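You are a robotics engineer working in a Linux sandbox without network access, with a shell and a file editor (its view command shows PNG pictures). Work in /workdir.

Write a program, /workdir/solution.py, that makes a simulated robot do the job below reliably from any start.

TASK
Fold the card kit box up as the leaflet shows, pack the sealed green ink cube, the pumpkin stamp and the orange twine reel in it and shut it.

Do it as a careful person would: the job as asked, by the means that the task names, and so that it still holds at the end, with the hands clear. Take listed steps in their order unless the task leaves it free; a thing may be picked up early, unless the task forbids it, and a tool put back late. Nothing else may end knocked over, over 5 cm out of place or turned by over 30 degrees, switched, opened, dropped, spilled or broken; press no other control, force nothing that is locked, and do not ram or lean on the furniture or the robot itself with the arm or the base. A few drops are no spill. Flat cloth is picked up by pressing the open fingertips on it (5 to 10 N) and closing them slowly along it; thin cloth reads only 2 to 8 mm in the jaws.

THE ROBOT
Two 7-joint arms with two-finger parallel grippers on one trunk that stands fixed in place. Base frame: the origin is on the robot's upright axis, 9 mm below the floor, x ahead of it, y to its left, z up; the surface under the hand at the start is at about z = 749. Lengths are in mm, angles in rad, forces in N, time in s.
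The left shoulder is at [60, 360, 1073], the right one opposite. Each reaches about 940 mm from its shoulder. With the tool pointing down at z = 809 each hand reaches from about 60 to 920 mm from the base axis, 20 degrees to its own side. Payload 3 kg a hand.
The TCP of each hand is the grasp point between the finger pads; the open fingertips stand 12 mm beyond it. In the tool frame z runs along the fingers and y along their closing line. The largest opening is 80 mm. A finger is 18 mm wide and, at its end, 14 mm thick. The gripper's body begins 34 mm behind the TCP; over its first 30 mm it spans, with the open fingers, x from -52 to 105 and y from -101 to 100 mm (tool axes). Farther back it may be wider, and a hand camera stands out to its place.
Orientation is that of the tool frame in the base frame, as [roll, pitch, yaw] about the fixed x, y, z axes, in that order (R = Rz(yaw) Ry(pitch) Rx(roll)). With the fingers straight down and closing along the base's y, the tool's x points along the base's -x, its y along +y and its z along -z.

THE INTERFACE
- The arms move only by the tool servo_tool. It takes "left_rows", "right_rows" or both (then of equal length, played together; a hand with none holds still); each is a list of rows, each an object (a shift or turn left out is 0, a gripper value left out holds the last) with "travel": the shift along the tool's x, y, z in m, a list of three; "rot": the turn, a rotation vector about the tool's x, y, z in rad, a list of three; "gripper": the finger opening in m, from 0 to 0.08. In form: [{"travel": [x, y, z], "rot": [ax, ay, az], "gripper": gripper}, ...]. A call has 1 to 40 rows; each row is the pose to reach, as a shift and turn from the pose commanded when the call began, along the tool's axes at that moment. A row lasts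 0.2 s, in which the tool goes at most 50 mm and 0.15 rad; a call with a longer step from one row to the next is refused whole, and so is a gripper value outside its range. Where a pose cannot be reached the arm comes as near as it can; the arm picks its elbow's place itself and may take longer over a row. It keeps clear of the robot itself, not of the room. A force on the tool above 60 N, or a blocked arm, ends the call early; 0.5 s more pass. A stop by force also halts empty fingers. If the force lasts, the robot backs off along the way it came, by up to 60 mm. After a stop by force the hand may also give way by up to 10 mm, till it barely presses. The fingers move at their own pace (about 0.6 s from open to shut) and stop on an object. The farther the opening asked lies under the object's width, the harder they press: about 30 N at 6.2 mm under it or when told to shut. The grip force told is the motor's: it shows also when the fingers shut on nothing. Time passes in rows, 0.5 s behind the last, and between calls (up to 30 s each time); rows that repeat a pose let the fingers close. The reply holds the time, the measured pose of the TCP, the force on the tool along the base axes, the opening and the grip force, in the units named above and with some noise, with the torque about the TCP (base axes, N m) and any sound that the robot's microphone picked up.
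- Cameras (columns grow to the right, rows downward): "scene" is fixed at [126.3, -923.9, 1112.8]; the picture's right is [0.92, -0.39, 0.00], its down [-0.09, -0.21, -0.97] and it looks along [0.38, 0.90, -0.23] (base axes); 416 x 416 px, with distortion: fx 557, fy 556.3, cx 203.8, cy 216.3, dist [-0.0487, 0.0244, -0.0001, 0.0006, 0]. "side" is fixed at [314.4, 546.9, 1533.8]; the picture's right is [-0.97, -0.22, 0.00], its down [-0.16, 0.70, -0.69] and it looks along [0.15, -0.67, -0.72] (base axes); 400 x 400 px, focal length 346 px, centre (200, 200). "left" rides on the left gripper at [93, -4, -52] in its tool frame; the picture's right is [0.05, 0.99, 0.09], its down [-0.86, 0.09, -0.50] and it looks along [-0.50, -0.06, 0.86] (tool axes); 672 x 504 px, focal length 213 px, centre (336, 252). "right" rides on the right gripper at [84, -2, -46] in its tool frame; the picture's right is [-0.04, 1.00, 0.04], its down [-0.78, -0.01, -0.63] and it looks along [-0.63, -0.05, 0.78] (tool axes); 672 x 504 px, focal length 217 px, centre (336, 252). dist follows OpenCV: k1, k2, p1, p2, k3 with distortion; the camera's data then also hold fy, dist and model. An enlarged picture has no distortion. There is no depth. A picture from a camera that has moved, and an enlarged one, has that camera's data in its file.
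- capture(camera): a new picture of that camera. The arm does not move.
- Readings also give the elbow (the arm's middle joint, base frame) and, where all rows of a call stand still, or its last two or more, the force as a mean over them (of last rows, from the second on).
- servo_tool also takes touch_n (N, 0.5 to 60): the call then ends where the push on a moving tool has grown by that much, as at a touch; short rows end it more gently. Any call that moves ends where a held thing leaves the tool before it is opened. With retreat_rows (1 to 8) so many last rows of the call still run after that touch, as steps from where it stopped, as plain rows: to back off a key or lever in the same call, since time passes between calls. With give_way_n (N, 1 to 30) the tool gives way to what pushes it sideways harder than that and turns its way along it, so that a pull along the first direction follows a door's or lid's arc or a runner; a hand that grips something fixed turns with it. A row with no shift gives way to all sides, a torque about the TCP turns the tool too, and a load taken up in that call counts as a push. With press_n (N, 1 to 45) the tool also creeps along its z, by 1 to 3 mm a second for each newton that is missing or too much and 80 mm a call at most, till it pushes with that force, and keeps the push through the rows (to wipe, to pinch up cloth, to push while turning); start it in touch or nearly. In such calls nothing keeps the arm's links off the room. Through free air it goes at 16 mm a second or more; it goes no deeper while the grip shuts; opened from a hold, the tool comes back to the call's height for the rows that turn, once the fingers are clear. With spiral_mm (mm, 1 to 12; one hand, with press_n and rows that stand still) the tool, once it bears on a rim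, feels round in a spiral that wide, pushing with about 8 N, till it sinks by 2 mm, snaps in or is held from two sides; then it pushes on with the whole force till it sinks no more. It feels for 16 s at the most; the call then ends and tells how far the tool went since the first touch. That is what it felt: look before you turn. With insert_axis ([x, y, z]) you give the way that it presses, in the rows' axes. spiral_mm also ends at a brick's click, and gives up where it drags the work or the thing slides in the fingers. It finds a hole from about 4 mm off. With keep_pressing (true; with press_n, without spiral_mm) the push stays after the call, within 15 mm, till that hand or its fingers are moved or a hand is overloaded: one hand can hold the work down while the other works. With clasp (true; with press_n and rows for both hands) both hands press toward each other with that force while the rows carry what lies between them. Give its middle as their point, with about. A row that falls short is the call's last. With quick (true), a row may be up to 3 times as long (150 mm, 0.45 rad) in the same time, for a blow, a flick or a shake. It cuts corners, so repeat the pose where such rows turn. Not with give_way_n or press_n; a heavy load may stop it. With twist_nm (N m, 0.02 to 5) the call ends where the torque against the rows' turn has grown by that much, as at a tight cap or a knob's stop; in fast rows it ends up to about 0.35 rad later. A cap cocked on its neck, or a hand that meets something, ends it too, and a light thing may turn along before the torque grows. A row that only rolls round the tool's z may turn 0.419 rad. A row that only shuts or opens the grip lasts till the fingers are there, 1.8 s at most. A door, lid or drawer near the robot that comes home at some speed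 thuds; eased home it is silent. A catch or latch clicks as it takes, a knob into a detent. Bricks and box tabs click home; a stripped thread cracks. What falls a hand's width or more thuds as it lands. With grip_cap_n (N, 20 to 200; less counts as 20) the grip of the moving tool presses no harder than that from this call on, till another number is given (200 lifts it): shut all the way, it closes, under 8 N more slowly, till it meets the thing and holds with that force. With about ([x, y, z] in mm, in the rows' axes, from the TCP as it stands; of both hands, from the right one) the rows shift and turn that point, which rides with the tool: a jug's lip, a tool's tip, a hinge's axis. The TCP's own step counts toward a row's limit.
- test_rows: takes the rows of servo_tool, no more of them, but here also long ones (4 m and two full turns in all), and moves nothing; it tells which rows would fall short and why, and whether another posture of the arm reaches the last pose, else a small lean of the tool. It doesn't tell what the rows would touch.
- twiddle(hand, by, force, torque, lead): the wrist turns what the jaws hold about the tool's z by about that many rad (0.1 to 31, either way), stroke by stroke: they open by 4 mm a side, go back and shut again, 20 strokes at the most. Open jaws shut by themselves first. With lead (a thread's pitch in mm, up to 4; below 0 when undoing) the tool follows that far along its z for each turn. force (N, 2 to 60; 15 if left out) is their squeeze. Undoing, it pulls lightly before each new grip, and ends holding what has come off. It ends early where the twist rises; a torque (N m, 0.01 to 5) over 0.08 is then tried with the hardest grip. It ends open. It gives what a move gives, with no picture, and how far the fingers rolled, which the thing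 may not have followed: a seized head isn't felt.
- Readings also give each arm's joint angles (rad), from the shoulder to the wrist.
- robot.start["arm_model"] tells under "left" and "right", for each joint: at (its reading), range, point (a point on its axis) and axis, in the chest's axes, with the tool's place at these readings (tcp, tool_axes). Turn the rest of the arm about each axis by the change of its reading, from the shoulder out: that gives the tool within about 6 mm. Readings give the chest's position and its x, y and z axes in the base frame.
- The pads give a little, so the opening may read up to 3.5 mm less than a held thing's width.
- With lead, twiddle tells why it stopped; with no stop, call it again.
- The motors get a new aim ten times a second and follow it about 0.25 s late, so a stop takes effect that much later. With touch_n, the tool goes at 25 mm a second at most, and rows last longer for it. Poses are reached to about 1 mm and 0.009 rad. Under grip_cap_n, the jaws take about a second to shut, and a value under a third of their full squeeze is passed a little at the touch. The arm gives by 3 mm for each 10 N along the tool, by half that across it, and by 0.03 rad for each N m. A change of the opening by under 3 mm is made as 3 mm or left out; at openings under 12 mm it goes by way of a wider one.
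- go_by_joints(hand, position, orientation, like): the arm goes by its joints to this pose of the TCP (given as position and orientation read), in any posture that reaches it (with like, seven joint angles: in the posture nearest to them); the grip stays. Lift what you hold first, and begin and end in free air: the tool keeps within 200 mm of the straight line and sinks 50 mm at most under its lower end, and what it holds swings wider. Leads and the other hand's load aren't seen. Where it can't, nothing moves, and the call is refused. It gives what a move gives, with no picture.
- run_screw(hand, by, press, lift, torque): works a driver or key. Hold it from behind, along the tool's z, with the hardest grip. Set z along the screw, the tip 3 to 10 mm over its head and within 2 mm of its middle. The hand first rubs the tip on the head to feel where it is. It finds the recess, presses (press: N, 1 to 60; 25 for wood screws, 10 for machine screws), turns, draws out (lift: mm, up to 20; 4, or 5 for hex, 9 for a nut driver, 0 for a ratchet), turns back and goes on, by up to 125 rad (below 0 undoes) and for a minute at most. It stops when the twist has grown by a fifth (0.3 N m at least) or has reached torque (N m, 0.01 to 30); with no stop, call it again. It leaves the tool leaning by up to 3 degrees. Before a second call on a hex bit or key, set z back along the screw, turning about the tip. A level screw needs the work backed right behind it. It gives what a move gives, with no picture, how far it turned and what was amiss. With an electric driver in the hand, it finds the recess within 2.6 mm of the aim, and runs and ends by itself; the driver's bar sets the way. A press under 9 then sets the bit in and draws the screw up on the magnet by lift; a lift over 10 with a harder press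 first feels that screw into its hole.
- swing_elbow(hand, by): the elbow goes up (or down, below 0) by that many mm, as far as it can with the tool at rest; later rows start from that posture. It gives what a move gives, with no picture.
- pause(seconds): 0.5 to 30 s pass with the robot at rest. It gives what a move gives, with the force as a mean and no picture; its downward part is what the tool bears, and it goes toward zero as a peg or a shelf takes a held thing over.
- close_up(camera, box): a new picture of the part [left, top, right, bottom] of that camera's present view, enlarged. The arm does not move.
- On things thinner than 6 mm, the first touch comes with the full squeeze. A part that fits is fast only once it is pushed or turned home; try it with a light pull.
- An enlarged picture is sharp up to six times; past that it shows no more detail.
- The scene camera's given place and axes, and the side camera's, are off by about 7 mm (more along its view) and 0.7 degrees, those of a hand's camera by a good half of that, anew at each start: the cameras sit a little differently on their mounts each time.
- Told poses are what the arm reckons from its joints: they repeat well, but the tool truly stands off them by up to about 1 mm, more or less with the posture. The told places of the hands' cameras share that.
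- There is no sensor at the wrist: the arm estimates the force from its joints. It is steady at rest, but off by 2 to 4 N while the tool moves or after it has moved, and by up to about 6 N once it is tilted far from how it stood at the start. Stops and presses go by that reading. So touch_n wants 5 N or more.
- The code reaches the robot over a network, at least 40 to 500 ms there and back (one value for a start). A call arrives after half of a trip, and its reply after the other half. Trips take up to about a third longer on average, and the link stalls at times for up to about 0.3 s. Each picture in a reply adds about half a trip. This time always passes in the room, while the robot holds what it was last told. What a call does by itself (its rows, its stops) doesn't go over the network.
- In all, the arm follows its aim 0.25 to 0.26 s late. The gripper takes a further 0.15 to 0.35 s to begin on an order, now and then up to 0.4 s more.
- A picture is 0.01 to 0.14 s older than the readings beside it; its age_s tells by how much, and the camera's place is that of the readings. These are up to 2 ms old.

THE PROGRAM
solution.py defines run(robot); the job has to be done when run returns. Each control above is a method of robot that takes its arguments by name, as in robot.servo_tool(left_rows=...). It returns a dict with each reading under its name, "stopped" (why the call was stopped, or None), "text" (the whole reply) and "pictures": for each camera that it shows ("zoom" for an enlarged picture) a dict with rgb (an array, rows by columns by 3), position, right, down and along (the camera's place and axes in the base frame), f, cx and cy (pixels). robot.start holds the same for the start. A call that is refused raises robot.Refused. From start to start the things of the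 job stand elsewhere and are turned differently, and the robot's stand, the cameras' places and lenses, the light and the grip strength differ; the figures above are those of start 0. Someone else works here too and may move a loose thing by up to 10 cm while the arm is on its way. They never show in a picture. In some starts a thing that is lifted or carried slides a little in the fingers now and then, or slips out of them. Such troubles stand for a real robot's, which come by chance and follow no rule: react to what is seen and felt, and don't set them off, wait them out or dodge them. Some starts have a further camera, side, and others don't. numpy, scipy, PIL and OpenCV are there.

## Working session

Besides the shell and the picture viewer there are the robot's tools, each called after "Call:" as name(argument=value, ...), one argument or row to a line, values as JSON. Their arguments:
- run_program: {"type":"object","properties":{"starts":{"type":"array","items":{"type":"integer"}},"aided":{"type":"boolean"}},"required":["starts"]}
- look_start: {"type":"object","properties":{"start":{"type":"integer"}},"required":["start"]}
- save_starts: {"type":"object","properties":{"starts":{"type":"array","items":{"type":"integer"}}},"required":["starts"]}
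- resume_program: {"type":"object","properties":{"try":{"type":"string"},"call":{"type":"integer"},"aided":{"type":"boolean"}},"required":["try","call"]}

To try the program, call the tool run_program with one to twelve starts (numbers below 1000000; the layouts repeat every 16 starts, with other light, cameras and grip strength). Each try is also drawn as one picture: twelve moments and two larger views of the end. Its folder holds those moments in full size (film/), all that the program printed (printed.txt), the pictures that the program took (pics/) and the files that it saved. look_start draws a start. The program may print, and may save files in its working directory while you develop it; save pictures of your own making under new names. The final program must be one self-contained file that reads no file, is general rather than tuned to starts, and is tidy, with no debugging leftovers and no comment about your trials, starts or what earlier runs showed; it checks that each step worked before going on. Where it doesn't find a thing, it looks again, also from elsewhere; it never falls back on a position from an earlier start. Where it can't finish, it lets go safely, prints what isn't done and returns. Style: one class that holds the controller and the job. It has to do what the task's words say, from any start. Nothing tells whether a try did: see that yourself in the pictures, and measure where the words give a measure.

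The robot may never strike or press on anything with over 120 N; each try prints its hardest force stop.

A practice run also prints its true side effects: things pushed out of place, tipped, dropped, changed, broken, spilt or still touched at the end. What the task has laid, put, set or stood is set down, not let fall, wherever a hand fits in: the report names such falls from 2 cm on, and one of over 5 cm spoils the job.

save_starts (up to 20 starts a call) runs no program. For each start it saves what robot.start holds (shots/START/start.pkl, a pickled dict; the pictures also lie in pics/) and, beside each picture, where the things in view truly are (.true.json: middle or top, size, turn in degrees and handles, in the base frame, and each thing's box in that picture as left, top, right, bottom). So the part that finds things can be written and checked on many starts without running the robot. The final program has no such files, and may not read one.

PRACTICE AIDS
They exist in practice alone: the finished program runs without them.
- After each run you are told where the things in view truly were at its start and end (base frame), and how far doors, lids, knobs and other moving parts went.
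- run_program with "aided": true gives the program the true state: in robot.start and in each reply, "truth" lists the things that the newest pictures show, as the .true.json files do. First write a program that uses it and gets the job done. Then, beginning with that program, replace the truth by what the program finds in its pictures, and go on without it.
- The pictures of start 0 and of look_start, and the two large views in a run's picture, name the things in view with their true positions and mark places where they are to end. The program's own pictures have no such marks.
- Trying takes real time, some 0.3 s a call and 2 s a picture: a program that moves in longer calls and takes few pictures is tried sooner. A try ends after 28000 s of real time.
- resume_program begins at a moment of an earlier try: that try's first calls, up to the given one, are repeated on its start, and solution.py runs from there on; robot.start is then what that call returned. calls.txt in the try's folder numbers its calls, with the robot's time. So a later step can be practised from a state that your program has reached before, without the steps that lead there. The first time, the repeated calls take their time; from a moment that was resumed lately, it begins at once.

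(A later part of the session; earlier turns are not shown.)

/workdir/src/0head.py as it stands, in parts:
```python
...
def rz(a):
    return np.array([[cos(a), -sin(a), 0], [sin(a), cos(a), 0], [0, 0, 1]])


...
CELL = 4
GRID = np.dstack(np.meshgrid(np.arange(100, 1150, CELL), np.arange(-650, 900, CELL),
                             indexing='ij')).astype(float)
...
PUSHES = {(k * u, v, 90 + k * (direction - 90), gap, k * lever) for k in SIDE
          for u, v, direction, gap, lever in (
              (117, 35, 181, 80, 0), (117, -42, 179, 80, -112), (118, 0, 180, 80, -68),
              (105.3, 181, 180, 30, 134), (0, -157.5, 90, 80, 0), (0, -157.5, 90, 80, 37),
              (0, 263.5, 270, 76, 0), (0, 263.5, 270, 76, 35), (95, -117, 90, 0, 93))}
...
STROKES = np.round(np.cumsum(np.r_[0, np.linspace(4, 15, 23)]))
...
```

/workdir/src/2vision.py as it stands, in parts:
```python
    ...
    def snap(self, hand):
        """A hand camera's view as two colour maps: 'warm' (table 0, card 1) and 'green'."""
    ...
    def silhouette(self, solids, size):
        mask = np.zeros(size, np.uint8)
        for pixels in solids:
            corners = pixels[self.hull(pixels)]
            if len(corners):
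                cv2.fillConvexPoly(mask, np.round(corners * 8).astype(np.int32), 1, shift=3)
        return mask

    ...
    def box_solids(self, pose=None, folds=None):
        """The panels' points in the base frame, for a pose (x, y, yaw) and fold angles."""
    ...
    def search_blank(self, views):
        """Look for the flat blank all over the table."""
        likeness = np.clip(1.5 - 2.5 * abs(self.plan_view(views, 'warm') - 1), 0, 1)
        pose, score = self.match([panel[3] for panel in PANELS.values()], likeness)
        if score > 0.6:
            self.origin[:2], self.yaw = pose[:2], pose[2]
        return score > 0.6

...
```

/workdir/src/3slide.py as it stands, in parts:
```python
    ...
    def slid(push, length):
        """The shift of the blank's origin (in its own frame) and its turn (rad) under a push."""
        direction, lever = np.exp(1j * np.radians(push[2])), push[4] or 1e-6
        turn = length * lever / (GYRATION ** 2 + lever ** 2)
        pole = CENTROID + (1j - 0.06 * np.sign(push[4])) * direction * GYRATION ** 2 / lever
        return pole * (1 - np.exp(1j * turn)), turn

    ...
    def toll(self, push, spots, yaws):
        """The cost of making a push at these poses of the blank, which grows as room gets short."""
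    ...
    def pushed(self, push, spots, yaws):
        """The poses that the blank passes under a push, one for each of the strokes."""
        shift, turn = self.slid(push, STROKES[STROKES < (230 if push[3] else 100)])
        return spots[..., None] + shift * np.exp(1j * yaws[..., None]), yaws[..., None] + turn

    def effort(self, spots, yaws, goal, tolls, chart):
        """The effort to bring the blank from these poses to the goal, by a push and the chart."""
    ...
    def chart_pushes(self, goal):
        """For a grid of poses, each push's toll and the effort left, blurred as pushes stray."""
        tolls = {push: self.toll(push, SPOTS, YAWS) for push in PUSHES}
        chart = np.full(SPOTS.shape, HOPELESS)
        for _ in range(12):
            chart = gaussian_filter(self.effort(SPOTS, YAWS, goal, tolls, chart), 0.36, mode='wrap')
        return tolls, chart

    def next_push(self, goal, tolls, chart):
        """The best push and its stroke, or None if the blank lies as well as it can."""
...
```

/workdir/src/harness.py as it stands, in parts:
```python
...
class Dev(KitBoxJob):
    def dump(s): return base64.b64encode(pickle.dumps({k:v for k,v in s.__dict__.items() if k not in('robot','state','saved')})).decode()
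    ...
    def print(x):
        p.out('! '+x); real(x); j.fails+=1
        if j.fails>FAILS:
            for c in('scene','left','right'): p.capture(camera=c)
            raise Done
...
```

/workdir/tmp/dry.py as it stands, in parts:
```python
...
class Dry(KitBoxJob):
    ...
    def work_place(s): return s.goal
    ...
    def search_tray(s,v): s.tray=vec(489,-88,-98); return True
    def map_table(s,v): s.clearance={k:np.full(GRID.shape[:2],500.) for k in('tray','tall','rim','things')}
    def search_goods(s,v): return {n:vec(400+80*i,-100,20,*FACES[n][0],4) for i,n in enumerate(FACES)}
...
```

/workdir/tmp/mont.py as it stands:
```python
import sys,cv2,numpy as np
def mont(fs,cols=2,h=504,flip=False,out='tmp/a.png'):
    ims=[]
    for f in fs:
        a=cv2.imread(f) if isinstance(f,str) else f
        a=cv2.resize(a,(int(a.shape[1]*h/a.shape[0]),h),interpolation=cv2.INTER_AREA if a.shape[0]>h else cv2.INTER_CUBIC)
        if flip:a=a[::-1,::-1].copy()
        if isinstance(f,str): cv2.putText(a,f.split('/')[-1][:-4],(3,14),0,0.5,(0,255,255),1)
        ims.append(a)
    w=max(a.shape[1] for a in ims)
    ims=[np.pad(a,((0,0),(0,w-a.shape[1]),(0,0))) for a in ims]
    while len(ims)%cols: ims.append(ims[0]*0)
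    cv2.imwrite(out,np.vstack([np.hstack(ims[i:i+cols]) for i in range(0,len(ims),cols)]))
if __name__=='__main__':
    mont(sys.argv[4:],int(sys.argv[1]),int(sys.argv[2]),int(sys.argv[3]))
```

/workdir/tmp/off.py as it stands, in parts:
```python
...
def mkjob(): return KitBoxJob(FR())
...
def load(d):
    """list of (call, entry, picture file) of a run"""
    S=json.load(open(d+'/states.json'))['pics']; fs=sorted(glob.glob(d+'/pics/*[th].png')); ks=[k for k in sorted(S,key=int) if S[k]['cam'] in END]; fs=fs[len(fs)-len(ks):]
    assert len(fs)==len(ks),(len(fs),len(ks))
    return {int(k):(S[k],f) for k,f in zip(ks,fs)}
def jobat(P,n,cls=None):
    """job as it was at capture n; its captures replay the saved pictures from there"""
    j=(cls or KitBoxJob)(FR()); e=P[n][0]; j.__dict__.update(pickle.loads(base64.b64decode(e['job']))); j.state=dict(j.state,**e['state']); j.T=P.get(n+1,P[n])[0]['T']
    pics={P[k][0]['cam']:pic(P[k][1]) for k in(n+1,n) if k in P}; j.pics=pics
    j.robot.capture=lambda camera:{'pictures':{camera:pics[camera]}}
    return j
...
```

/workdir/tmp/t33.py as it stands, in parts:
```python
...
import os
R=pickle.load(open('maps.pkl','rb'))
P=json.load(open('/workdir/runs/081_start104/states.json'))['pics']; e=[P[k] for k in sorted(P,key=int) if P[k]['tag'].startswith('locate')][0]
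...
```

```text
truly, at the end (base frame, mm): card kit box middle [526.0, 132.0, 749.0], turned -8.0 degrees; sealed green ink cube middle [529.0, 157.0, 761.0], turned 82.0 degrees; card kit box inside top [526.0, 134.0, 751.0], turned -8.0 degrees; pumpkin stamp middle [486.0, 128.0, 763.0], turned -97.0 degrees; orange twine reel middle [562.0, 119.0, 765.0], turned 73.0 degrees; card kit box wall top middle [517.0, 69.0, 791.0], turned to 80.8 degrees (shut 90.0, open 0.0); card kit box lid flap middle [518.0, 78.0, 776.0], turned to 91.5 degrees (shut 90.0, open 0.0); card kit box inner wall middle [517.0, 73.0, 771.0], turned to 98.1 degrees (shut 90.0, open 0.0); card kit box front wall middle [516.0, 66.0, 770.0], turned to 89.3 degrees (shut 90.0, open 0.0); card kit box lid middle [527.0, 139.0, 791.0], turned to 91.5 degrees (shut 90.0, open 0.0); card kit box left front ear middle [466.0, 77.0, 770.0], turned to 89.5 degrees (shut 90.0, open 0.0); card kit box right front ear middle [568.0, 62.0, 770.0], turned to 89.5 degrees (shut 90.0, open 0.0); card kit box left lid wing middle [454.0, 147.0, 776.0], turned to 87.0 degrees (shut 90.0, open 0.0); card kit box right lid wing middle [598.0, 126.0, 776.0], turned to 87.0 degrees (shut 90.0, open 0.0); card kit box left side middle [450.0, 143.0, 770.0], turned to 88.8 degrees (shut 90.0, open 0.0); card kit box right side middle [602.0, 121.0, 770.0], turned to 88.8 degrees (shut 90.0, open 0.0)
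truly, parts that move: card kit box back wall turns from 90 (shut) to 0 (open) degrees: -0 at the start, -0.2 to 90.7 on the way, 87.8 at the end; card kit box right back ear turns from 90 (shut) to 0 (open) degrees: 0 at the start, 0 to 162.4 on the way, 90.8 at the end; card kit box right side turns from 90 (shut) to 0 (open) degrees: 0 at the start, 0 to 113.8 on the way, 88.8 at the end; card kit box left back ear turns from 90 (shut) to 0 (open) degrees: 0 at the start, 0 to 160.9 on the way, 90.8 at the end; card kit box left side turns from 90 (shut) to 0 (open) degrees: 0 at the start, 0 to 118.2 on the way, 88.8 at the end; card kit box lid turns from 90 (shut) to 0 (open) degrees: -0 at the start, -0 to 91.5 on the way, 91.5 at the end; card kit box front wall turns from 90 (shut) to 0 (open) degrees: -0 at the start, -0 to 90.8 on the way, 89.3 at the end; card kit box right lid wing turns from 90 (shut) to 0 (open) degrees: 0 at the start, 0 to 92.8 on the way, 87 at the end
fold_ears: the far front ear stands at -2 degrees
The box is folded, packed and shut.

start 134: the program ran to its end; ended at 843 s after 469 calls; force stops 0; side effects: none; picture: runs/088_start134/film.png
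truly, at the start (base frame, mm): card kit box middle [590.0, 144.0, 737.0], turned 73.0 degrees; sealed green ink cube middle [547.0, -152.0, 749.0], turned 78.0 degrees; card kit box inside top [589.0, 144.0, 738.0], turned 73.0 degrees; pumpkin stamp middle [629.0, -154.0, 751.0], turned 32.0 degrees; orange twine reel middle [705.0, -152.0, 752.0], turned 168.0 degrees; card kit box right side middle [619.0, 237.0, 737.0], turned to 0.0 degrees (shut 90.0, open 0.0); card kit box right back ear middle [536.0, 262.0, 737.0], turned to 0.0 degrees (shut 90.0, open 0.0); card kit box right front ear middle [704.0, 210.0, 737.0], turned to -0.0 degrees (shut 90.0, open 0.0); card kit box back wall middle [507.0, 170.0, 737.0], turned to -0.0 degrees (shut 90.0, open 0.0); card kit box front wall middle [674.0, 118.0, 737.0], turned to -0.0 degrees (shut 90.0, open 0.0); card kit box right lid wing middle [452.0, 278.0, 737.0], turned to 0.0 degrees (shut 90.0, open 0.0); card kit box wall top middle [697.0, 111.0, 737.0], turned to -0.0 degrees (shut 90.0, open 0.0); card kit box lid middle [429.0, 194.0, 737.0], turned to -0.0 degrees (shut 90.0, open 0.0); card kit box inner wall middle [719.0, 104.0, 737.0], turned to 0.0 degrees (shut 90.0, open 0.0); card kit box left side middle [562.0, 51.0, 737.0], turned to 0.0 degrees (shut 90.0, open 0.0); card kit box left back ear middle [479.0, 77.0, 737.0], turned to 0.0 degrees (shut 90.0, open 0.0)
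truly, at the end (base frame, mm): card kit box middle [526.0, 140.0, 737.0], turned -6.0 degrees; sealed green ink cube middle [529.0, 162.0, 749.0], turned 83.0 degrees; card kit box inside top [526.0, 142.0, 738.0], turned -6.0 degrees; pumpkin stamp middle [483.0, 133.0, 750.0], turned -7.0 degrees; orange twine reel middle [563.0, 128.0, 751.0], turned 100.0 degrees; card kit box wall top middle [519.0, 77.0, 778.0], turned to 80.1 degrees (shut 90.0, open 0.0); card kit box lid flap middle [520.0, 84.0, 764.0], turned to 91.9 degrees (shut 90.0, open 0.0); card kit box inner wall middle [519.0, 81.0, 759.0], turned to 98.8 degrees (shut 90.0, open 0.0); card kit box front wall middle [519.0, 74.0, 757.0], turned to 89.4 degrees (shut 90.0, open 0.0); card kit box lid middle [526.0, 145.0, 779.0], turned to 88.4 degrees (shut 90.0, open 0.0); card kit box right front ear middle [570.0, 72.0, 758.0], turned to 89.5 degrees (shut 90.0, open 0.0); card kit box left front ear middle [468.0, 83.0, 758.0], turned to 89.5 degrees (shut 90.0, open 0.0); card kit box right lid wing middle [598.0, 134.0, 764.0], turned to 87.0 degrees (shut 90.0, open 0.0); card kit box left lid wing middle [454.0, 150.0, 764.0], turned to 87.0 degrees (shut 90.0, open 0.0); card kit box right side middle [602.0, 132.0, 757.0], turned to 88.8 degrees (shut 90.0, open 0.0); card kit box left side middle [449.0, 149.0, 757.0], turned to 88.8 degrees (shut 90.0, open 0.0)
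truly, parts that move: card kit box right side turns from 90 (shut) to 0 (open) degrees: 0 at the start, 0 to 118.8 on the way, 88.8 at the end; card kit box right back ear turns from 90 (shut) to 0 (open) degrees: 0 at the start, 0 to 161 on the way, 90.1 at the end; card kit box right front ear turns from 90 (shut) to 0 (open) degrees: -0 at the start, -0 to 113.7 on the way, 89.5 at the end; card kit box back wall turns from 90 (shut) to 0 (open) degrees: -0 at the start, -0.3 to 90.7 on the way, 90.6 at the end; card kit box front wall turns from 90 (shut) to 0 (open) degrees: -0 at the start, -0 to 92.4 on the way, 89.4 at the end; card kit box right lid wing turns from 90 (shut) to 0 (open) degrees: 0 at the start, 0 to 90.5 on the way, 87 at the end; card kit box wall top turns from 90 (shut) to 0 (open) degrees: -0 at the start, -3.4 to 98.1 on the way, 80.1 at the end; card kit box lid turns from 90 (shut) to 0 (open) degrees: -0 at the start, -0 to 88.4 on the way, 88.4 at the end
fold_front: the front wall stands at 12 degrees
The box is folded, packed and shut.

start 135: the program ran to its end; ended at 743 s after 426 calls; force stops 0; side effects: none; picture: runs/088_start135/film.png
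truly, at the start (base frame, mm): card kit box middle [606.0, 121.0, 734.0], turned 53.0 degrees; sealed green ink cube middle [575.0, -110.0, 748.0], turned -85.0 degrees; card kit box inside top [604.0, 122.0, 735.0], turned 53.0 degrees; pumpkin stamp middle [515.0, -134.0, 749.0], turned -27.0 degrees; orange twine reel middle [437.0, -148.0, 750.0], turned 137.0 degrees; card kit box back wall middle [536.0, 174.0, 734.0], turned to -0.0 degrees (shut 90.0, open 0.0); card kit box right back ear middle [594.0, 251.0, 734.0], turned to 0.0 degrees (shut 90.0, open 0.0); card kit box right side middle [664.0, 199.0, 734.0], turned to 0.0 degrees (shut 90.0, open 0.0); card kit box left back ear middle [478.0, 95.0, 734.0], turned to 0.0 degrees (shut 90.0, open 0.0); card kit box left side middle [548.0, 43.0, 734.0], turned to 0.0 degrees (shut 90.0, open 0.0); card kit box lid middle [470.0, 223.0, 734.0], turned to -0.0 degrees (shut 90.0, open 0.0); card kit box front wall middle [676.0, 69.0, 734.0], turned to -0.0 degrees (shut 90.0, open 0.0); card kit box right lid wing middle [520.0, 294.0, 734.0], turned to 0.0 degrees (shut 90.0, open 0.0); card kit box left lid wing middle [416.0, 154.0, 734.0], turned to 0.0 degrees (shut 90.0, open 0.0); kit goods tray middle [528.0, -145.0, 738.0], turned -72.0 degrees; card kit box wall top middle [695.0, 55.0, 734.0], turned to -0.0 degrees (shut 90.0, open 0.0)
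truly, at the end (base frame, mm): card kit box middle [527.0, 136.0, 734.0], turned -9.0 degrees; sealed green ink cube middle [530.0, 160.0, 746.0], turned -98.0 degrees; card kit box inside top [528.0, 138.0, 735.0], turned -9.0 degrees; pumpkin stamp middle [484.0, 132.0, 747.0], turned -7.0 degrees; orange twine reel middle [564.0, 123.0, 749.0], turned 68.0 degrees; card kit box wall top middle [518.0, 74.0, 775.0], turned to 80.2 degrees (shut 90.0, open 0.0); card kit box lid flap middle [519.0, 81.0, 760.0], turned to 92.0 degrees (shut 90.0, open 0.0); card kit box inner wall middle [519.0, 77.0, 756.0], turned to 98.7 degrees (shut 90.0, open 0.0); card kit box front wall middle [518.0, 70.0, 754.0], turned to 89.4 degrees (shut 90.0, open 0.0); card kit box lid middle [528.0, 141.0, 775.0], turned to 88.9 degrees (shut 90.0, open 0.0); card kit box left front ear middle [467.0, 81.0, 755.0], turned to 89.5 degrees (shut 90.0, open 0.0); card kit box right front ear middle [569.0, 66.0, 755.0], turned to 89.5 degrees (shut 90.0, open 0.0); card kit box left lid wing middle [456.0, 149.0, 760.0], turned to 87.0 degrees (shut 90.0, open 0.0); card kit box right lid wing middle [600.0, 127.0, 760.0], turned to 87.0 degrees (shut 90.0, open 0.0); card kit box left side middle [451.0, 148.0, 754.0], turned to 88.8 degrees (shut 90.0, open 0.0); card kit box right side middle [603.0, 125.0, 754.0], turned to 88.8 degrees (shut 90.0, open 0.0)
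truly, parts that move: card kit box back wall turns from 90 (shut) to 0 (open) degrees: -0 at the start, -0.3 to 90.7 on the way, 90.6 at the end; card kit box right back ear turns from 90 (shut) to 0 (open) degrees: 0 at the start, 0 to 159.7 on the way, 90 at the end; card kit box right side turns from 90 (shut) to 0 (open) degrees: 0 at the start, -0.1 to 117.8 on the way, 88.8 at the end; card kit box left back ear turns from 90 (shut) to 0 (open) degrees: 0 at the start, 0 to 164 on the way, 90 at the end; card kit box left side turns from 90 (shut) to 0 (open) degrees: 0 at the start, 0 to 116.4 on the way, 88.8 at the end; card kit box lid turns from 90 (shut) to 0 (open) degrees: -0 at the start, -1.7 to 88.9 on the way, 88.9 at the end; card kit box front wall turns from 90 (shut) to 0 (open) degrees: -0 at the start, -0 to 90.9 on the way, 89.4 at the end; card kit box right lid wing turns from 90 (shut) to 0 (open) degrees: 0 at the start, 0 to 91.9 on the way, 87 at the end
The box is folded, packed and shut.

start 136: the program ran to its end; ended at 997 s after 557 calls; force stops 0; side effects: none; picture: runs/088_start136/film.png
truly, at the start (base frame, mm): card kit box middle [489.0, 222.0, 734.0], turned 147.0 degrees; sealed green ink cube middle [346.0, -113.0, 748.0], turned 110.0 degrees; card kit box inside top [488.0, 221.0, 735.0], turned 147.0 degrees; pumpkin stamp middle [431.0, -99.0, 749.0], turned 163.0 degrees; orange twine reel middle [527.0, -75.0, 750.0], turned 121.0 degrees; kit goods tray middle [442.0, -103.0, 738.0], turned -77.0 degrees; card kit box left lid wing middle [469.0, 31.0, 734.0], turned to 0.0 degrees (shut 90.0, open 0.0); card kit box left front ear middle [618.0, 244.0, 734.0], turned to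 -0.0 degrees (shut 90.0, open 0.0); card kit box wall top middle [549.0, 316.0, 734.0], turned to -0.0 degrees (shut 90.0, open 0.0); card kit box inner wall middle [562.0, 335.0, 734.0], turned to 0.0 degrees (shut 90.0, open 0.0); card kit box front wall middle [536.0, 295.0, 734.0], turned to -0.0 degrees (shut 90.0, open 0.0); kit box leaflet middle [840.0, 239.0, 865.0], turned -101.0 degrees; card kit box left back ear middle [523.0, 97.0, 734.0], turned to 0.0 degrees (shut 90.0, open 0.0); card kit box left side middle [570.0, 169.0, 734.0], turned to 0.0 degrees (shut 90.0, open 0.0); card kit box right front ear middle [455.0, 349.0, 734.0], turned to -0.0 degrees (shut 90.0, open 0.0); card kit box lid flap middle [355.0, 15.0, 734.0], turned to 0.0 degrees (shut 90.0, open 0.0)
truly, at the end (base frame, mm): card kit box middle [509.0, 140.0, 734.0], turned -12.0 degrees; sealed green ink cube middle [513.0, 173.0, 747.0], turned 168.0 degrees; card kit box inside top [509.0, 141.0, 735.0], turned -12.0 degrees; pumpkin stamp middle [463.0, 146.0, 747.0], turned 166.0 degrees; orange twine reel middle [547.0, 120.0, 749.0], turned 61.0 degrees; card kit box wall top middle [496.0, 77.0, 776.0], turned to 81.9 degrees (shut 90.0, open 0.0); card kit box inner wall middle [496.0, 81.0, 756.0], turned to 97.0 degrees (shut 90.0, open 0.0); card kit box front wall middle [495.0, 74.0, 755.0], turned to 89.3 degrees (shut 90.0, open 0.0); card kit box lid flap middle [497.0, 85.0, 756.0], turned to 91.9 degrees (shut 90.0, open 0.0); card kit box left front ear middle [446.0, 88.0, 755.0], turned to 89.5 degrees (shut 90.0, open 0.0); card kit box lid middle [510.0, 144.0, 774.0], turned to 90.6 degrees (shut 90.0, open 0.0); card kit box right front ear middle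 [546.0, 67.0, 755.0], turned to 89.5 degrees (shut 90.0, open 0.0); card kit box left lid wing middle [438.0, 157.0, 758.0], turned to 87.1 degrees (shut 90.0, open 0.0); card kit box right lid wing middle [580.0, 127.0, 758.0], turned to 87.1 degrees (shut 90.0, open 0.0); card kit box left side middle [433.0, 155.0, 755.0], turned to 89.1 degrees (shut 90.0, open 0.0); card kit box right side middle [584.0, 124.0, 755.0], turned to 89.1 degrees (shut 90.0, open 0.0)
truly, parts that move: card kit box left lid wing turns from 90 (shut) to 0 (open) degrees: 0 at the start, 0 to 91.9 on the way, 87.1 at the end; card kit box left front ear turns from 90 (shut) to 0 (open) degrees: -0 at the start, -0 to 112.6 on the way, 89.5 at the end; card kit box wall top turns from 90 (shut) to 0 (open) degrees: -0 at the start, -0 to 98.2 on the way, 81.9 at the end; card kit box inner wall turns from 90 (shut) to 0 (open) degrees: 0 at the start, -10.4 to 108.7 on the way, 97 at the end; card kit box front wall turns from 90 (shut) to 0 (open) degrees: -0 at the start, -0 to 91 on the way, 89.3 at the end; card kit box left back ear turns from 90 (shut) to 0 (open) degrees: 0 at the start, 0 to 161.8 on the way, 90 at the end; card kit box left side turns from 90 (shut) to 0 (open) degrees: 0 at the start, 0 to 118.6 on the way, 89.1 at the end; card kit box right front ear turns from 90 (shut) to 0 (open) degrees: -0 at the start, -0 to 111 on the way, 89.5 at the end
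shut: a wing came down on a wall
shut: the flap came down on the front wall
shut: the box does not look as it should
The box is folded, packed and shut.

start 137: the program ran to its end; ended at 804 s after 478 calls; force stops 0; side effects: none; picture: runs/088_start137/film.png
truly, at the start (base frame, mm): card kit box middle [621.0, 130.0, 736.0], turned -90.0 degrees; sealed green ink cube middle [604.0, -118.0, 748.0], turned -161.0 degrees; card kit box inside top [623.0, 130.0, 737.0], turned -90.0 degrees; pumpkin stamp middle [670.0, -144.0, 750.0], turned 156.0 degrees; orange twine reel middle [737.0, -171.0, 751.0], turned -106.0 degrees; card kit box left front ear middle [533.0, 228.0, 736.0], turned to -0.0 degrees (shut 90.0, open 0.0); card kit box front wall middle [534.0, 131.0, 736.0], turned to -0.0 degrees (shut 90.0, open 0.0); card kit box wall top middle [510.0, 131.0, 736.0], turned to -0.0 degrees (shut 90.0, open 0.0); card kit box inner wall middle [486.0, 131.0, 736.0], turned to 0.0 degrees (shut 90.0, open 0.0); card kit box left side middle [621.0, 228.0, 736.0], turned to 0.0 degrees (shut 90.0, open 0.0); card kit box right front ear middle [532.0, 34.0, 736.0], turned to -0.0 degrees (shut 90.0, open 0.0); card kit box left back ear middle [708.0, 227.0, 736.0], turned to 0.0 degrees (shut 90.0, open 0.0); card kit box right side middle [620.0, 33.0, 736.0], turned to 0.0 degrees (shut 90.0, open 0.0); card kit box back wall middle [708.0, 130.0, 736.0], turned to -0.0 degrees (shut 90.0, open 0.0); kit goods tray middle [661.0, -153.0, 740.0], turned 73.0 degrees; card kit box right back ear middle [707.0, 33.0, 736.0], turned to 0.0 degrees (shut 90.0, open 0.0)
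truly, at the end (base frame, mm): card kit box middle [544.0, 138.0, 736.0], turned -7.0 degrees; sealed green ink cube middle [548.0, 164.0, 747.0], turned 174.0 degrees; card kit box inside top [544.0, 140.0, 737.0], turned -7.0 degrees; pumpkin stamp middle [500.0, 132.0, 749.0], turned 172.0 degrees; orange twine reel middle [583.0, 124.0, 750.0], turned -171.0 degrees; card kit box wall top middle [536.0, 75.0, 777.0], turned to 80.8 degrees (shut 90.0, open 0.0); card kit box lid flap middle [536.0, 82.0, 762.0], turned to 91.8 degrees (shut 90.0, open 0.0); card kit box inner wall middle [536.0, 79.0, 757.0], turned to 98.0 degrees (shut 90.0, open 0.0); card kit box front wall middle [535.0, 72.0, 756.0], turned to 89.3 degrees (shut 90.0, open 0.0); card kit box lid middle [544.0, 142.0, 777.0], turned to 88.7 degrees (shut 90.0, open 0.0); card kit box left front ear middle [485.0, 82.0, 757.0], turned to 89.5 degrees (shut 90.0, open 0.0); card kit box right front ear middle [586.0, 68.0, 757.0], turned to 89.5 degrees (shut 90.0, open 0.0); card kit box left lid wing middle [472.0, 149.0, 762.0], turned to 87.0 degrees (shut 90.0, open 0.0); card kit box right lid wing middle [616.0, 130.0, 762.0], turned to 87.0 degrees (shut 90.0, open 0.0); card kit box left side middle [467.0, 148.0, 756.0], turned to 88.8 degrees (shut 90.0, open 0.0); card kit box right side middle [620.0, 128.0, 756.0], turned to 88.8 degrees (shut 90.0, open 0.0)
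truly, parts that move: card kit box left front ear turns from 90 (shut) to 0 (open) degrees: -0 at the start, -0 to 114.5 on the way, 89.5 at the end; card kit box front wall turns from 90 (shut) to 0 (open) degrees: -0 at the start, -0 to 90.8 on the way, 89.3 at the end; card kit box wall top turns from 90 (shut) to 0 (open) degrees: -0 at the start, -0.5 to 98.1 on the way, 80.8 at the end; card kit box inner wall turns from 90 (shut) to 0 (open) degrees: 0 at the start, -9.8 to 107.9 on the way, 98 at the end; card kit box left side turns from 90 (shut) to 0 (open) degrees: 0 at the start, 0 to 117.7 on the way, 88.8 at the end; card kit box right front ear turns from 90 (shut) to 0 (open) degrees: -0 at the start, -2.5 to 112 on the way, 89.5 at the end; card kit box left back ear turns from 90 (shut) to 0 (open) degrees: 0 at the start, 0 to 164 on the way, 90 at the end; card kit box right side turns from 90 (shut) to 0 (open) degrees: 0 at the start, 0 to 117.7 on the way, 88.8 at the end
fold_ears: the far front ear stands at -2 degrees
The box is folded, packed and shut.

start 138: the program ran to its end; ended at 812 s after 407 calls; force stops 0; side effects: none; picture: runs/088_start138/film.png
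truly, at the start (base frame, mm): card kit box middle [600.0, 180.0, 747.0], turned 26.0 degrees; sealed green ink cube middle [521.0, -90.0, 762.0], turned 108.0 degrees; card kit box inside top [600.0, 182.0, 749.0], turned 26.0 degrees; pumpkin stamp middle [598.0, -62.0, 762.0], turned -78.0 degrees; orange twine reel middle [657.0, -84.0, 763.0], turned -161.0 degrees; card kit box right back ear middle [649.0, 301.0, 747.0], turned to 0.0 degrees (shut 90.0, open 0.0); card kit box back wall middle [562.0, 258.0, 747.0], turned to -0.0 degrees (shut 90.0, open 0.0); card kit box right side middle [688.0, 223.0, 747.0], turned to 0.0 degrees (shut 90.0, open 0.0); card kit box right lid wing middle [602.0, 373.0, 747.0], turned to 0.0 degrees (shut 90.0, open 0.0); card kit box lid middle [525.0, 332.0, 747.0], turned to -0.0 degrees (shut 90.0, open 0.0); kit goods tray middle [608.0, -76.0, 752.0], turned 88.0 degrees; card kit box left back ear middle [475.0, 215.0, 747.0], turned to 0.0 degrees (shut 90.0, open 0.0); card kit box right front ear middle [727.0, 143.0, 747.0], turned to -0.0 degrees (shut 90.0, open 0.0); card kit box front wall middle [639.0, 102.0, 747.0], turned to -0.0 degrees (shut 90.0, open 0.0); card kit box left side middle [513.0, 137.0, 747.0], turned to 0.0 degrees (shut 90.0, open 0.0); card kit box left lid wing middle [446.0, 295.0, 747.0], turned to 0.0 degrees (shut 90.0, open 0.0)
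truly, at the end (base frame, mm): card kit box middle [525.0, 130.0, 747.0], turned -10.0 degrees; sealed green ink cube middle [530.0, 168.0, 760.0], turned 80.0 degrees; card kit box inside top [525.0, 132.0, 749.0], turned -10.0 degrees; pumpkin stamp middle [489.0, 131.0, 761.0], turned -11.0 degrees; orange twine reel middle [560.0, 119.0, 762.0], turned 133.0 degrees; card kit box wall top middle [514.0, 68.0, 789.0], turned to 80.2 degrees (shut 90.0, open 0.0); card kit box lid flap middle [515.0, 76.0, 773.0], turned to 92.5 degrees (shut 90.0, open 0.0); card kit box inner wall middle [514.0, 71.0, 769.0], turned to 98.6 degrees (shut 90.0, open 0.0); card kit box front wall middle [513.0, 64.0, 768.0], turned to 89.4 degrees (shut 90.0, open 0.0); card kit box lid middle [526.0, 136.0, 789.0], turned to 91.0 degrees (shut 90.0, open 0.0); card kit box left front ear middle [463.0, 77.0, 768.0], turned to 89.5 degrees (shut 90.0, open 0.0); card kit box right front ear middle [564.0, 59.0, 768.0], turned to 89.5 degrees (shut 90.0, open 0.0); card kit box left lid wing middle [454.0, 146.0, 773.0], turned to 87.0 degrees (shut 90.0, open 0.0); card kit box right lid wing middle [597.0, 120.0, 773.0], turned to 87.0 degrees (shut 90.0, open 0.0); card kit box left side middle [449.0, 144.0, 768.0], turned to 88.9 degrees (shut 90.0, open 0.0); card kit box right side middle [601.0, 117.0, 768.0], turned to 88.9 degrees (shut 90.0, open 0.0)
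truly, parts that move: card kit box right back ear turns from 90 (shut) to 0 (open) degrees: 0 at the start, 0 to 162.1 on the way, 91.6 at the end; card kit box back wall turns from 90 (shut) to 0 (open) degrees: -0 at the start, -0.2 to 90.8 on the way, 88.8 at the end; card kit box right side turns from 90 (shut) to 0 (open) degrees: 0 at the start, 0 to 112.1 on the way, 88.9 at the end; card kit box right lid wing turns from 90 (shut) to 0 (open) degrees: 0 at the start, 0 to 92.3 on the way, 87 at the end; card kit box lid turns from 90 (shut) to 0 (open) degrees: -0 at the start, -0 to 91 on the way, 91 at the end; card kit box left back ear turns from 90 (shut) to 0 (open) degrees: 0 at the start, 0 to 162.2 on the way, 91.7 at the end; card kit box right front ear turns from 90 (shut) to 0 (open) degrees: -0 at the start, -0 to 113.3 on the way, 89.5 at the end; card kit box front wall turns from 90 (shut) to 0 (open) degrees: -0 at the start, -0 to 90.8 on the way, 89.4 at the end
The box is folded, packed and shut.

start 139: the program ran to its end; ended at 923 s after 506 calls; force stops 1, the hardest at 61 N; side effects: none; picture: runs/088_start139/film.png
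truly, at the start (base frame, mm): card kit box middle [459.0, 304.0, 747.0], turned 37.0 degrees; sealed green ink cube middle [571.0, -87.0, 759.0], turned -88.0 degrees; card kit box inside top [458.0, 305.0, 748.0], turned 37.0 degrees; pumpkin stamp middle [568.0, 7.0, 761.0], turned 43.0 degrees; orange twine reel middle [512.0, 78.0, 761.0], turned 34.0 degrees; card kit box back wall middle [406.0, 373.0, 747.0], turned to -0.0 degrees (shut 90.0, open 0.0); card kit box right back ear middle [484.0, 432.0, 747.0], turned to 0.0 degrees (shut 90.0, open 0.0); card kit box lid middle [356.0, 439.0, 747.0], turned to -0.0 degrees (shut 90.0, open 0.0); card kit box right lid wing middle [424.0, 494.0, 747.0], turned to 0.0 degrees (shut 90.0, open 0.0); card kit box right side middle [537.0, 363.0, 747.0], turned to 0.0 degrees (shut 90.0, open 0.0); card kit box left back ear middle [330.0, 314.0, 747.0], turned to 0.0 degrees (shut 90.0, open 0.0); card kit box left lid wing middle [286.0, 388.0, 747.0], turned to 0.0 degrees (shut 90.0, open 0.0); card kit box lid flap middle [309.0, 500.0, 747.0], turned to 0.0 degrees (shut 90.0, open 0.0); card kit box left side middle [382.0, 245.0, 747.0], turned to 0.0 degrees (shut 90.0, open 0.0); kit goods tray middle [559.0, -2.0, 751.0], turned -162.0 degrees; card kit box front wall middle [512.0, 235.0, 747.0], turned to -0.0 degrees (shut 90.0, open 0.0)
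truly, at the end (base frame, mm): card kit box middle [470.0, 228.0, 747.0], turned -5.0 degrees; sealed green ink cube middle [470.0, 252.0, 758.0], turned -94.0 degrees; card kit box inside top [470.0, 230.0, 748.0], turned -5.0 degrees; pumpkin stamp middle [428.0, 220.0, 760.0], turned -5.0 degrees; orange twine reel middle [507.0, 218.0, 760.0], turned -31.0 degrees; card kit box wall top middle [465.0, 165.0, 788.0], turned to 79.2 degrees (shut 90.0, open 0.0); card kit box lid flap middle [466.0, 173.0, 773.0], turned to 96.7 degrees (shut 90.0, open 0.0); card kit box inner wall middle [465.0, 169.0, 769.0], turned to 99.6 degrees (shut 90.0, open 0.0); card kit box front wall middle [465.0, 162.0, 767.0], turned to 89.4 degrees (shut 90.0, open 0.0); card kit box lid middle [470.0, 233.0, 788.0], turned to 88.6 degrees (shut 90.0, open 0.0); card kit box right front ear middle [516.0, 161.0, 768.0], turned to 89.5 degrees (shut 90.0, open 0.0); card kit box left front ear middle [414.0, 169.0, 768.0], turned to 89.5 degrees (shut 90.0, open 0.0); card kit box right lid wing middle [543.0, 224.0, 773.0], turned to 87.0 degrees (shut 90.0, open 0.0); card kit box left lid wing middle [398.0, 236.0, 773.0], turned to 87.0 degrees (shut 90.0, open 0.0); card kit box right side middle [547.0, 222.0, 767.0], turned to 88.8 degrees (shut 90.0, open 0.0); card kit box left side middle [393.0, 234.0, 767.0], turned to 88.8 degrees (shut 90.0, open 0.0)
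truly, parts that move: card kit box back wall turns from 90 (shut) to 0 (open) degrees: -0 at the start, -0.4 to 90.7 on the way, 90.6 at the end; card kit box right back ear turns from 90 (shut) to 0 (open) degrees: 0 at the start, 0 to 162.4 on the way, 90.1 at the end; card kit box lid turns from 90 (shut) to 0 (open) degrees: -0 at the start, -0 to 88.6 on the way, 88.6 at the end; card kit box right lid wing turns from 90 (shut) to 0 (open) degrees: 0 at the start, 0 to 90.1 on the way, 87 at the end; card kit box right side turns from 90 (shut) to 0 (open) degrees: 0 at the start, 0 to 113.6 on the way, 88.8 at the end; card kit box left back ear turns from 90 (shut) to 0 (open) degrees: 0 at the start, 0 to 162.2 on the way, 90.1 at the end; card kit box left lid wing turns from 90 (shut) to 0 (open) degrees: 0 at the start, 0 to 89.7 on the way, 87 at the end; card kit box lid flap turns from 90 (shut) to 0 (open) degrees: 0 at the start, -2.4 to 170.6 on the way, 96.7 at the end
fold_lid_rims: stopped in row 1 (left hand): the force on the tool passed its limit at 61 N (the readings are from after the stop); the commanded pose is now the measured one
fold_lid_rims: the near wing stands at 25 degrees
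The box is folded, packed and shut.
```

```bash
cd /workdir; cp -r src tmp/src_088; ls runs/088_start136/film; cd tmp; python3 -c "
from mont import mont
import cv2,glob
ims=[]
for s in range(128,140):
    im=cv2.imread(sorted(glob.glob(f'../runs/088_start{s}/pics/*right.png'))[-1]); ims.append(im[130:430,136:536][::-1,::-1].copy())
mont(ims,4,200,out='/workdir/tmp/a.png')"
```

```text
00_0s.png
01_57s.png
02_87s.png
03_131s.png
04_177s.png
05_253s.png
06_312s.png
07_429s.png
08_534s.png
09_730s.png
10_854s.png
11_997s.png
```

View /workdir/tmp/a.png

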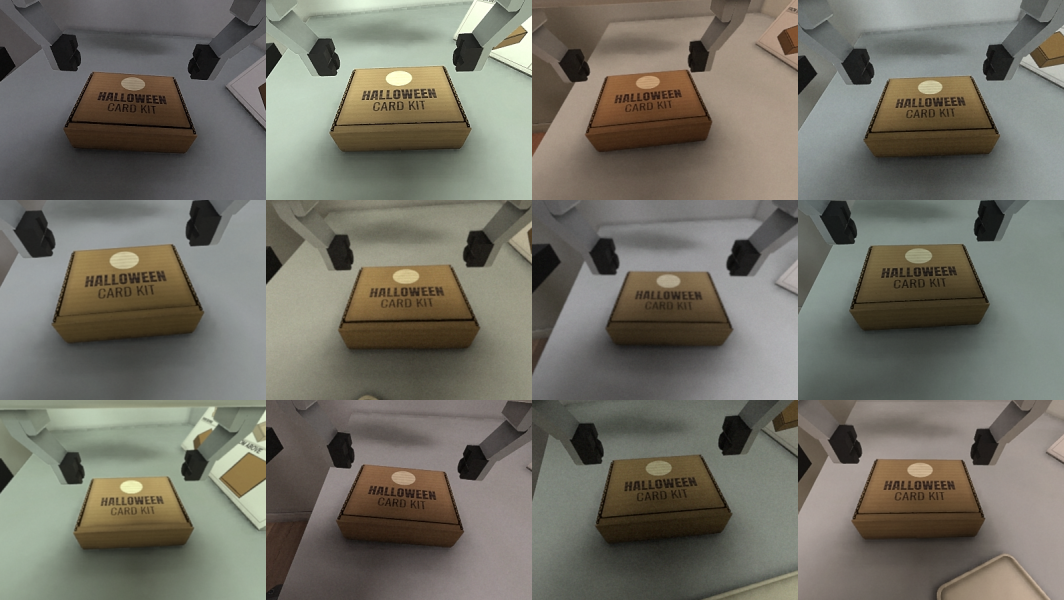

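View /workdir/runs/088_start136/film.png

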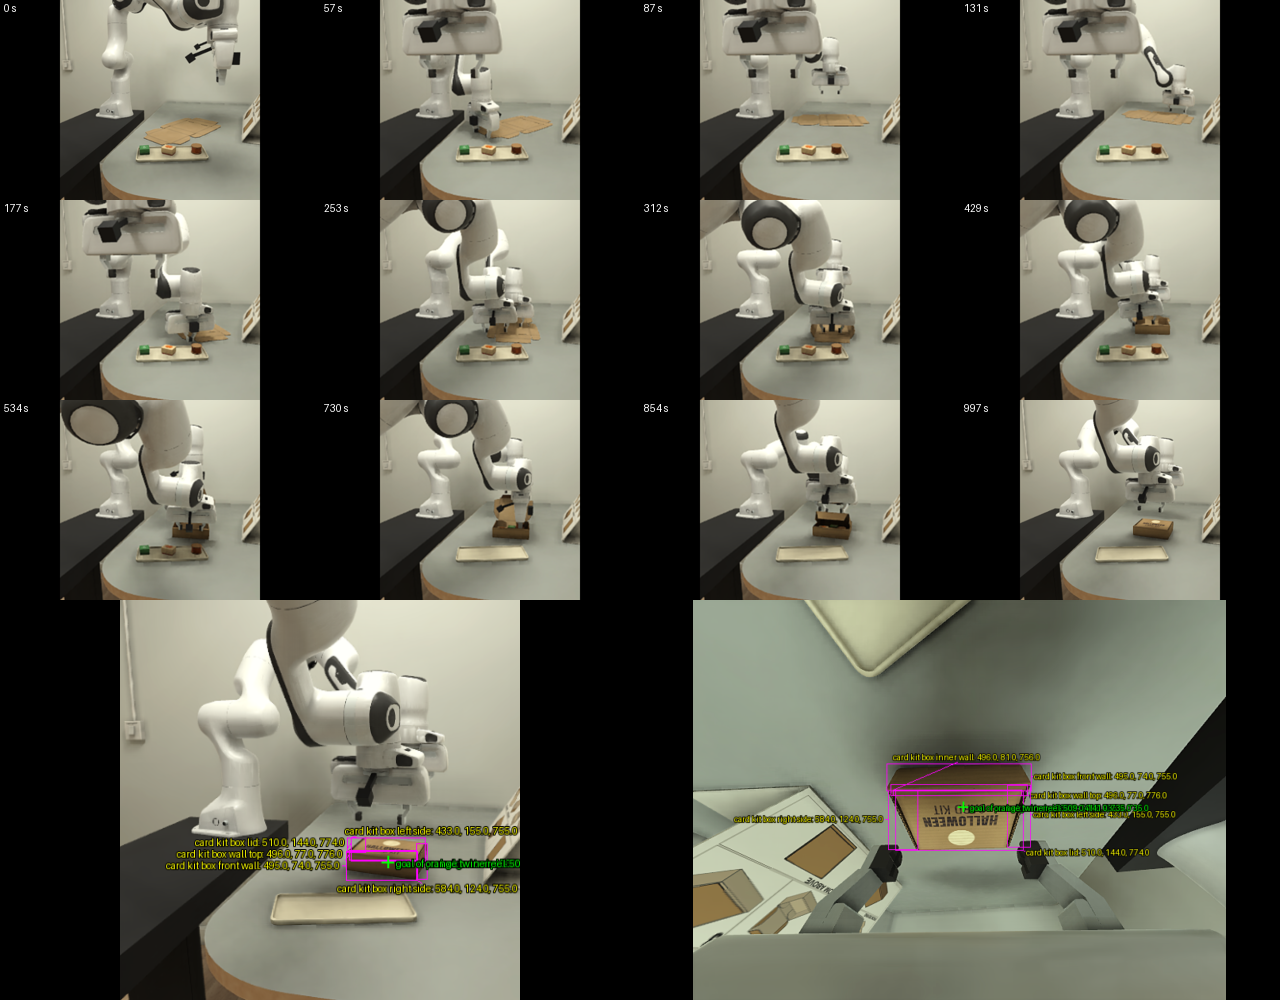

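```bash
cd /workdir; diff solution.py tmp/final_088.py && echo same; sed -n '60,76p' runs/088_start132/calls.txt | cut -c1-150; sed -n '/def search_blank/,/def search_tray/p' src/2vision.py | head -30; cd tmp; cat > t35.py <<'E'
from off import *
fs=sorted(glob.glob('/workdir/runs/088_start132/pics/*left.png'))[1:36]
j=mkjob(); j.origin[2]=730.3
for f in fs:
    j.robot.p=p=pic(f)
    j.hand_parts=lambda *a:[]
    v=j.snap('left')
    ok=j.search_blank([v]); print(f.split('/')[-1][:3],int(ok),j.origin[:2].round(),round(j.yaw,1),end=' | ')
E
python3 t35.py
```

```text
same
60 170.7 s servo_tool
61 175.0 s servo_tool
62 176.3 s servo_tool
63 184.4 s servo_tool
64 186.1 s servo_tool
65 188.0 s servo_tool
66 188.4 s capture
67 194.4 s servo_tool
68 195.7 s servo_tool
69 200.0 s servo_tool
70 201.3 s servo_tool
71 202.6 s servo_tool
72 204.3 s servo_tool
73 206.2 s servo_tool
74 206.6 s capture
75 212.3 s servo_tool
76 213.6 s servo_tool
    def search_blank(self, views):
        """Look for the flat blank all over the table."""
        likeness = np.clip(1.5 - 2.5 * abs(self.plan_view(views, 'warm') - 1), 0, 1)
        pose, score = self.match([panel[3] for panel in PANELS.values()], likeness)
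        if score > 0.6:
            self.origin[:2], self.yaw = pose[:2], pose[2]
        return score > 0.6

    def search_tray(self, views):
003 1 [536. 106.] 100.0 | 009 1 [536. 110.] 100.0 | 011 1 [540. 106.] 100.0 | 014 1 [536. 114.] 100.0 | 020 1 [536. 114.] 100.0 | 031 1 [536. 142.] 88.0 | 042 1 [548. 262.] 88.0 | 054 1 [464. 138.] 48.0 | 065 1 [492. 170.] 56.0 | 076 1 [604. 338.] 56.0 | 086 1 [500. 262.] 24.0 | 096 1 [512. 270.] 24.0 | 105 1 [504. 262.] 24.0 | 115 1 [512. 270.] 24.0 | 124 1 [508. 270.] 24.0 | 133 1 [500. 266.] 24.0 | 142 1 [512. 274.] 24.0 | 151 1 [504. 266.] 24.0 | 160 1 [512. 274.] 24.0 | 169 1 [504. 270.] 24.0 | 178 1 [512. 278.] 24.0 | 187 1 [504. 270.] 24.0 | 196 1 [500. 270.] 24.0 | 204 1 [512. 278.] 24.0 | 213 1 [504. 270.] 24.0 | 220 1 [504. 270.] 24.0 | 224 1 [500. 270.] 24.0 | 226 1 [504. 270.] 24.0 | 228 1 [504. 274.] 24.0 | 234 1 [504. 274.] 24.0 | 243 1 [512. 278.] 24.0 | 252 1 [504. 270.] 24.0 | 260 1 [508. 274.] 24.0 | 269 1 [504. 270.] 24.0 | 277 1 [504. 270.] 24.0 | 
```

```bash
cd /workdir/tmp; cat > t36.py <<'E'
from off import *
P=load('/workdir/runs/087_start116'); k=[k for k in P if P[k][0]['tag'].startswith('locate')][0]; j=jobat(P,k); j.white={}; V=[]
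for n,f in zip(sorted(P)[:2],('003_left','004_right')):
    e=P[n][0]; j.state=dict(j.state,**e['state']); p=pic(f'/workdir/runs/088_start132/pics/{f}.png'); j.robot.capture=lambda camera:{'pictures':{camera:p}}
    V.append(j.snap(e['cam']))
j.search_tray(V); j.map_table(V); goal=j.work_place(); ch=j.chart_pushes(goal); print(goal)
R=pickle.load(open('maps.pkl','rb')); R[17]={a:b for a,b in j.__dict__.items() if a in('origin','yaw','clearance','tray')}; pickle.dump(R,open('maps.pkl','wb'))
for x,y in((504,270),(512,276),(500,262)):
    j.origin[:2]=x,y; j.yaw=24; here=np.array(complex(x,y)),np.array(np.radians(24)); o=[]
    for p in PUSHES:
        poses=j.pushed(p,*here); t=np.maximum.accumulate(j.toll(p,*poses)); e=j.effort(*poses,goal,*ch); i=(t+e)[1:].argmin()+1
        o.append((round(3+t[i]+e[i],1),p[:2],p[4],STROKES[i],round(t[i],1)))
    print(x,y,j.effort(*(a[None] for a in here),goal,*ch),str(sorted(o)[:2]).replace('np.float64',''),str([a for a in sorted(o) if a[3]>20][:3]).replace('np.float64',''))
im=np.dstack([(j.clearance[k]<1)*200 for k in('tray','rim','tall')]).astype('u1')
m=j.silhouette([(s[:,:2]-GRID[0,0])[:,::-1]/CELL for s in j.box_solids()],GRID.shape[:2]); im[m>0]|=np.uint8(100)
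mont([im[::-1,::-1][40:,20:330].copy(),cv2.imread('/workdir/runs/088_start132/pics/003_left.png')],2,330,out='/workdir/tmp/a.png')
E
python3 t36.py
```

```text
(524+132j)
504 270 [8.82] [((7.5), (0, 263.5), -35, (162.0), (0.9)), ((10.1), (0, 263.5), 0, (124.0), (0.9))] [((7.5), (0, 263.5), -35, (162.0), (0.9)), ((10.1), (0, 263.5), 0, (124.0), (0.9)), ((10.1), (0, 263.5), 0, (124.0), (0.9))]
512 276 [8.15] [((8.8), (0, 263.5), -35, (175.0), (1.2)), ((10.3), (-117, -42), 112, (38.0), (0.0))] [((8.8), (0, 263.5), -35, (175.0), (1.2)), ((10.3), (-117, -42), 112, (38.0), (0.0)), ((10.5), (0, 263.5), 0, (136.0), (1.2))]
500 262 [9.5] [((9.7), (0, 263.5), -35, (148.0), (0.6)), ((9.7), (0, 263.5), 0, (136.0), (0.6))] [((9.7), (0, 263.5), -35, (148.0), (0.6)), ((9.7), (0, 263.5), 0, (136.0), (0.6)), ((9.7), (0, 263.5), 0, (136.0), (0.6))]
```

View /workdir/tmp/a.png

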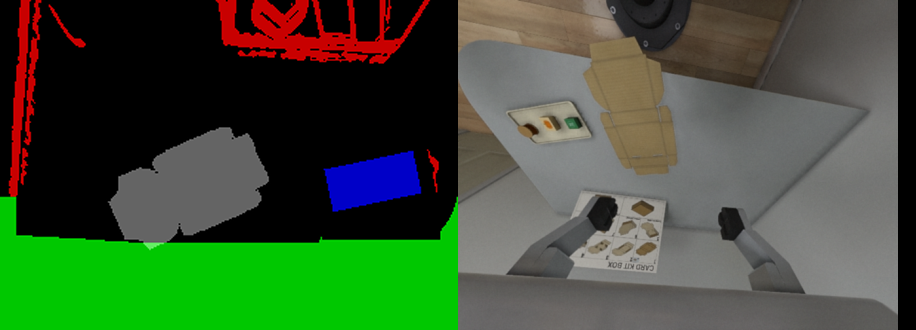

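```bash
cd /workdir/tmp; cat > t37.py <<'E'
from off import *
j=mkjob(); j.__dict__.update(pickle.load(open('maps.pkl','rb'))[17]); goal=j.work_place(); ch=j.chart_pushes(goal); g=np.random.default_rng(0); N=[]; shown=0
for i in range(80):
    j.origin[:2]=g.normal((506,270),7); j.yaw=g.normal(24,2.5); tr=[]; past=[]
    for n in range(14):
        pl=j.next_push(goal,*ch,*([past] if j.next_push.__code__.co_argcount>4 else []))
        if not pl: break
        here=np.array(complex(*j.origin[:2])),np.array(np.radians(j.yaw)); past.append(here)
        p,L=pl; tr.append(f'{j.origin[:2].round()} {j.yaw:.0f} {p[:2]} {L} V1={j.effort(*(a[None] for a in here),goal,*ch)} flaptoll={j.toll((0,263.5,-90,76,-35),*here):.0f}'); s,t=j.slid(p,L); j.origin+=rz(j.yaw)@(s.real,s.imag,0); j.yaw+=np.degrees(t)
    N.append(n)
    if n>9 and shown<2: shown+=1; print('\n'.join(tr[3:8]))
print(np.bincount(N))
E
python3 t37.py
```

```text
[527. 294.] 34 (-117, 35) 4.0 V1=[7.32] flaptoll=120
[530. 296.] 34 (117, 35) 4.0 V1=[7.86] flaptoll=120
[527. 293.] 34 (-117, 35) 4.0 V1=[7.32] flaptoll=120
[530. 296.] 34 (0, -157.5) 4.0 V1=[7.86] flaptoll=120
[528. 299.] 34 (-117, 35) 4.0 V1=[7.86] flaptoll=120
[ 0  0 44 31  3  0  1  0  0  0  1]
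```

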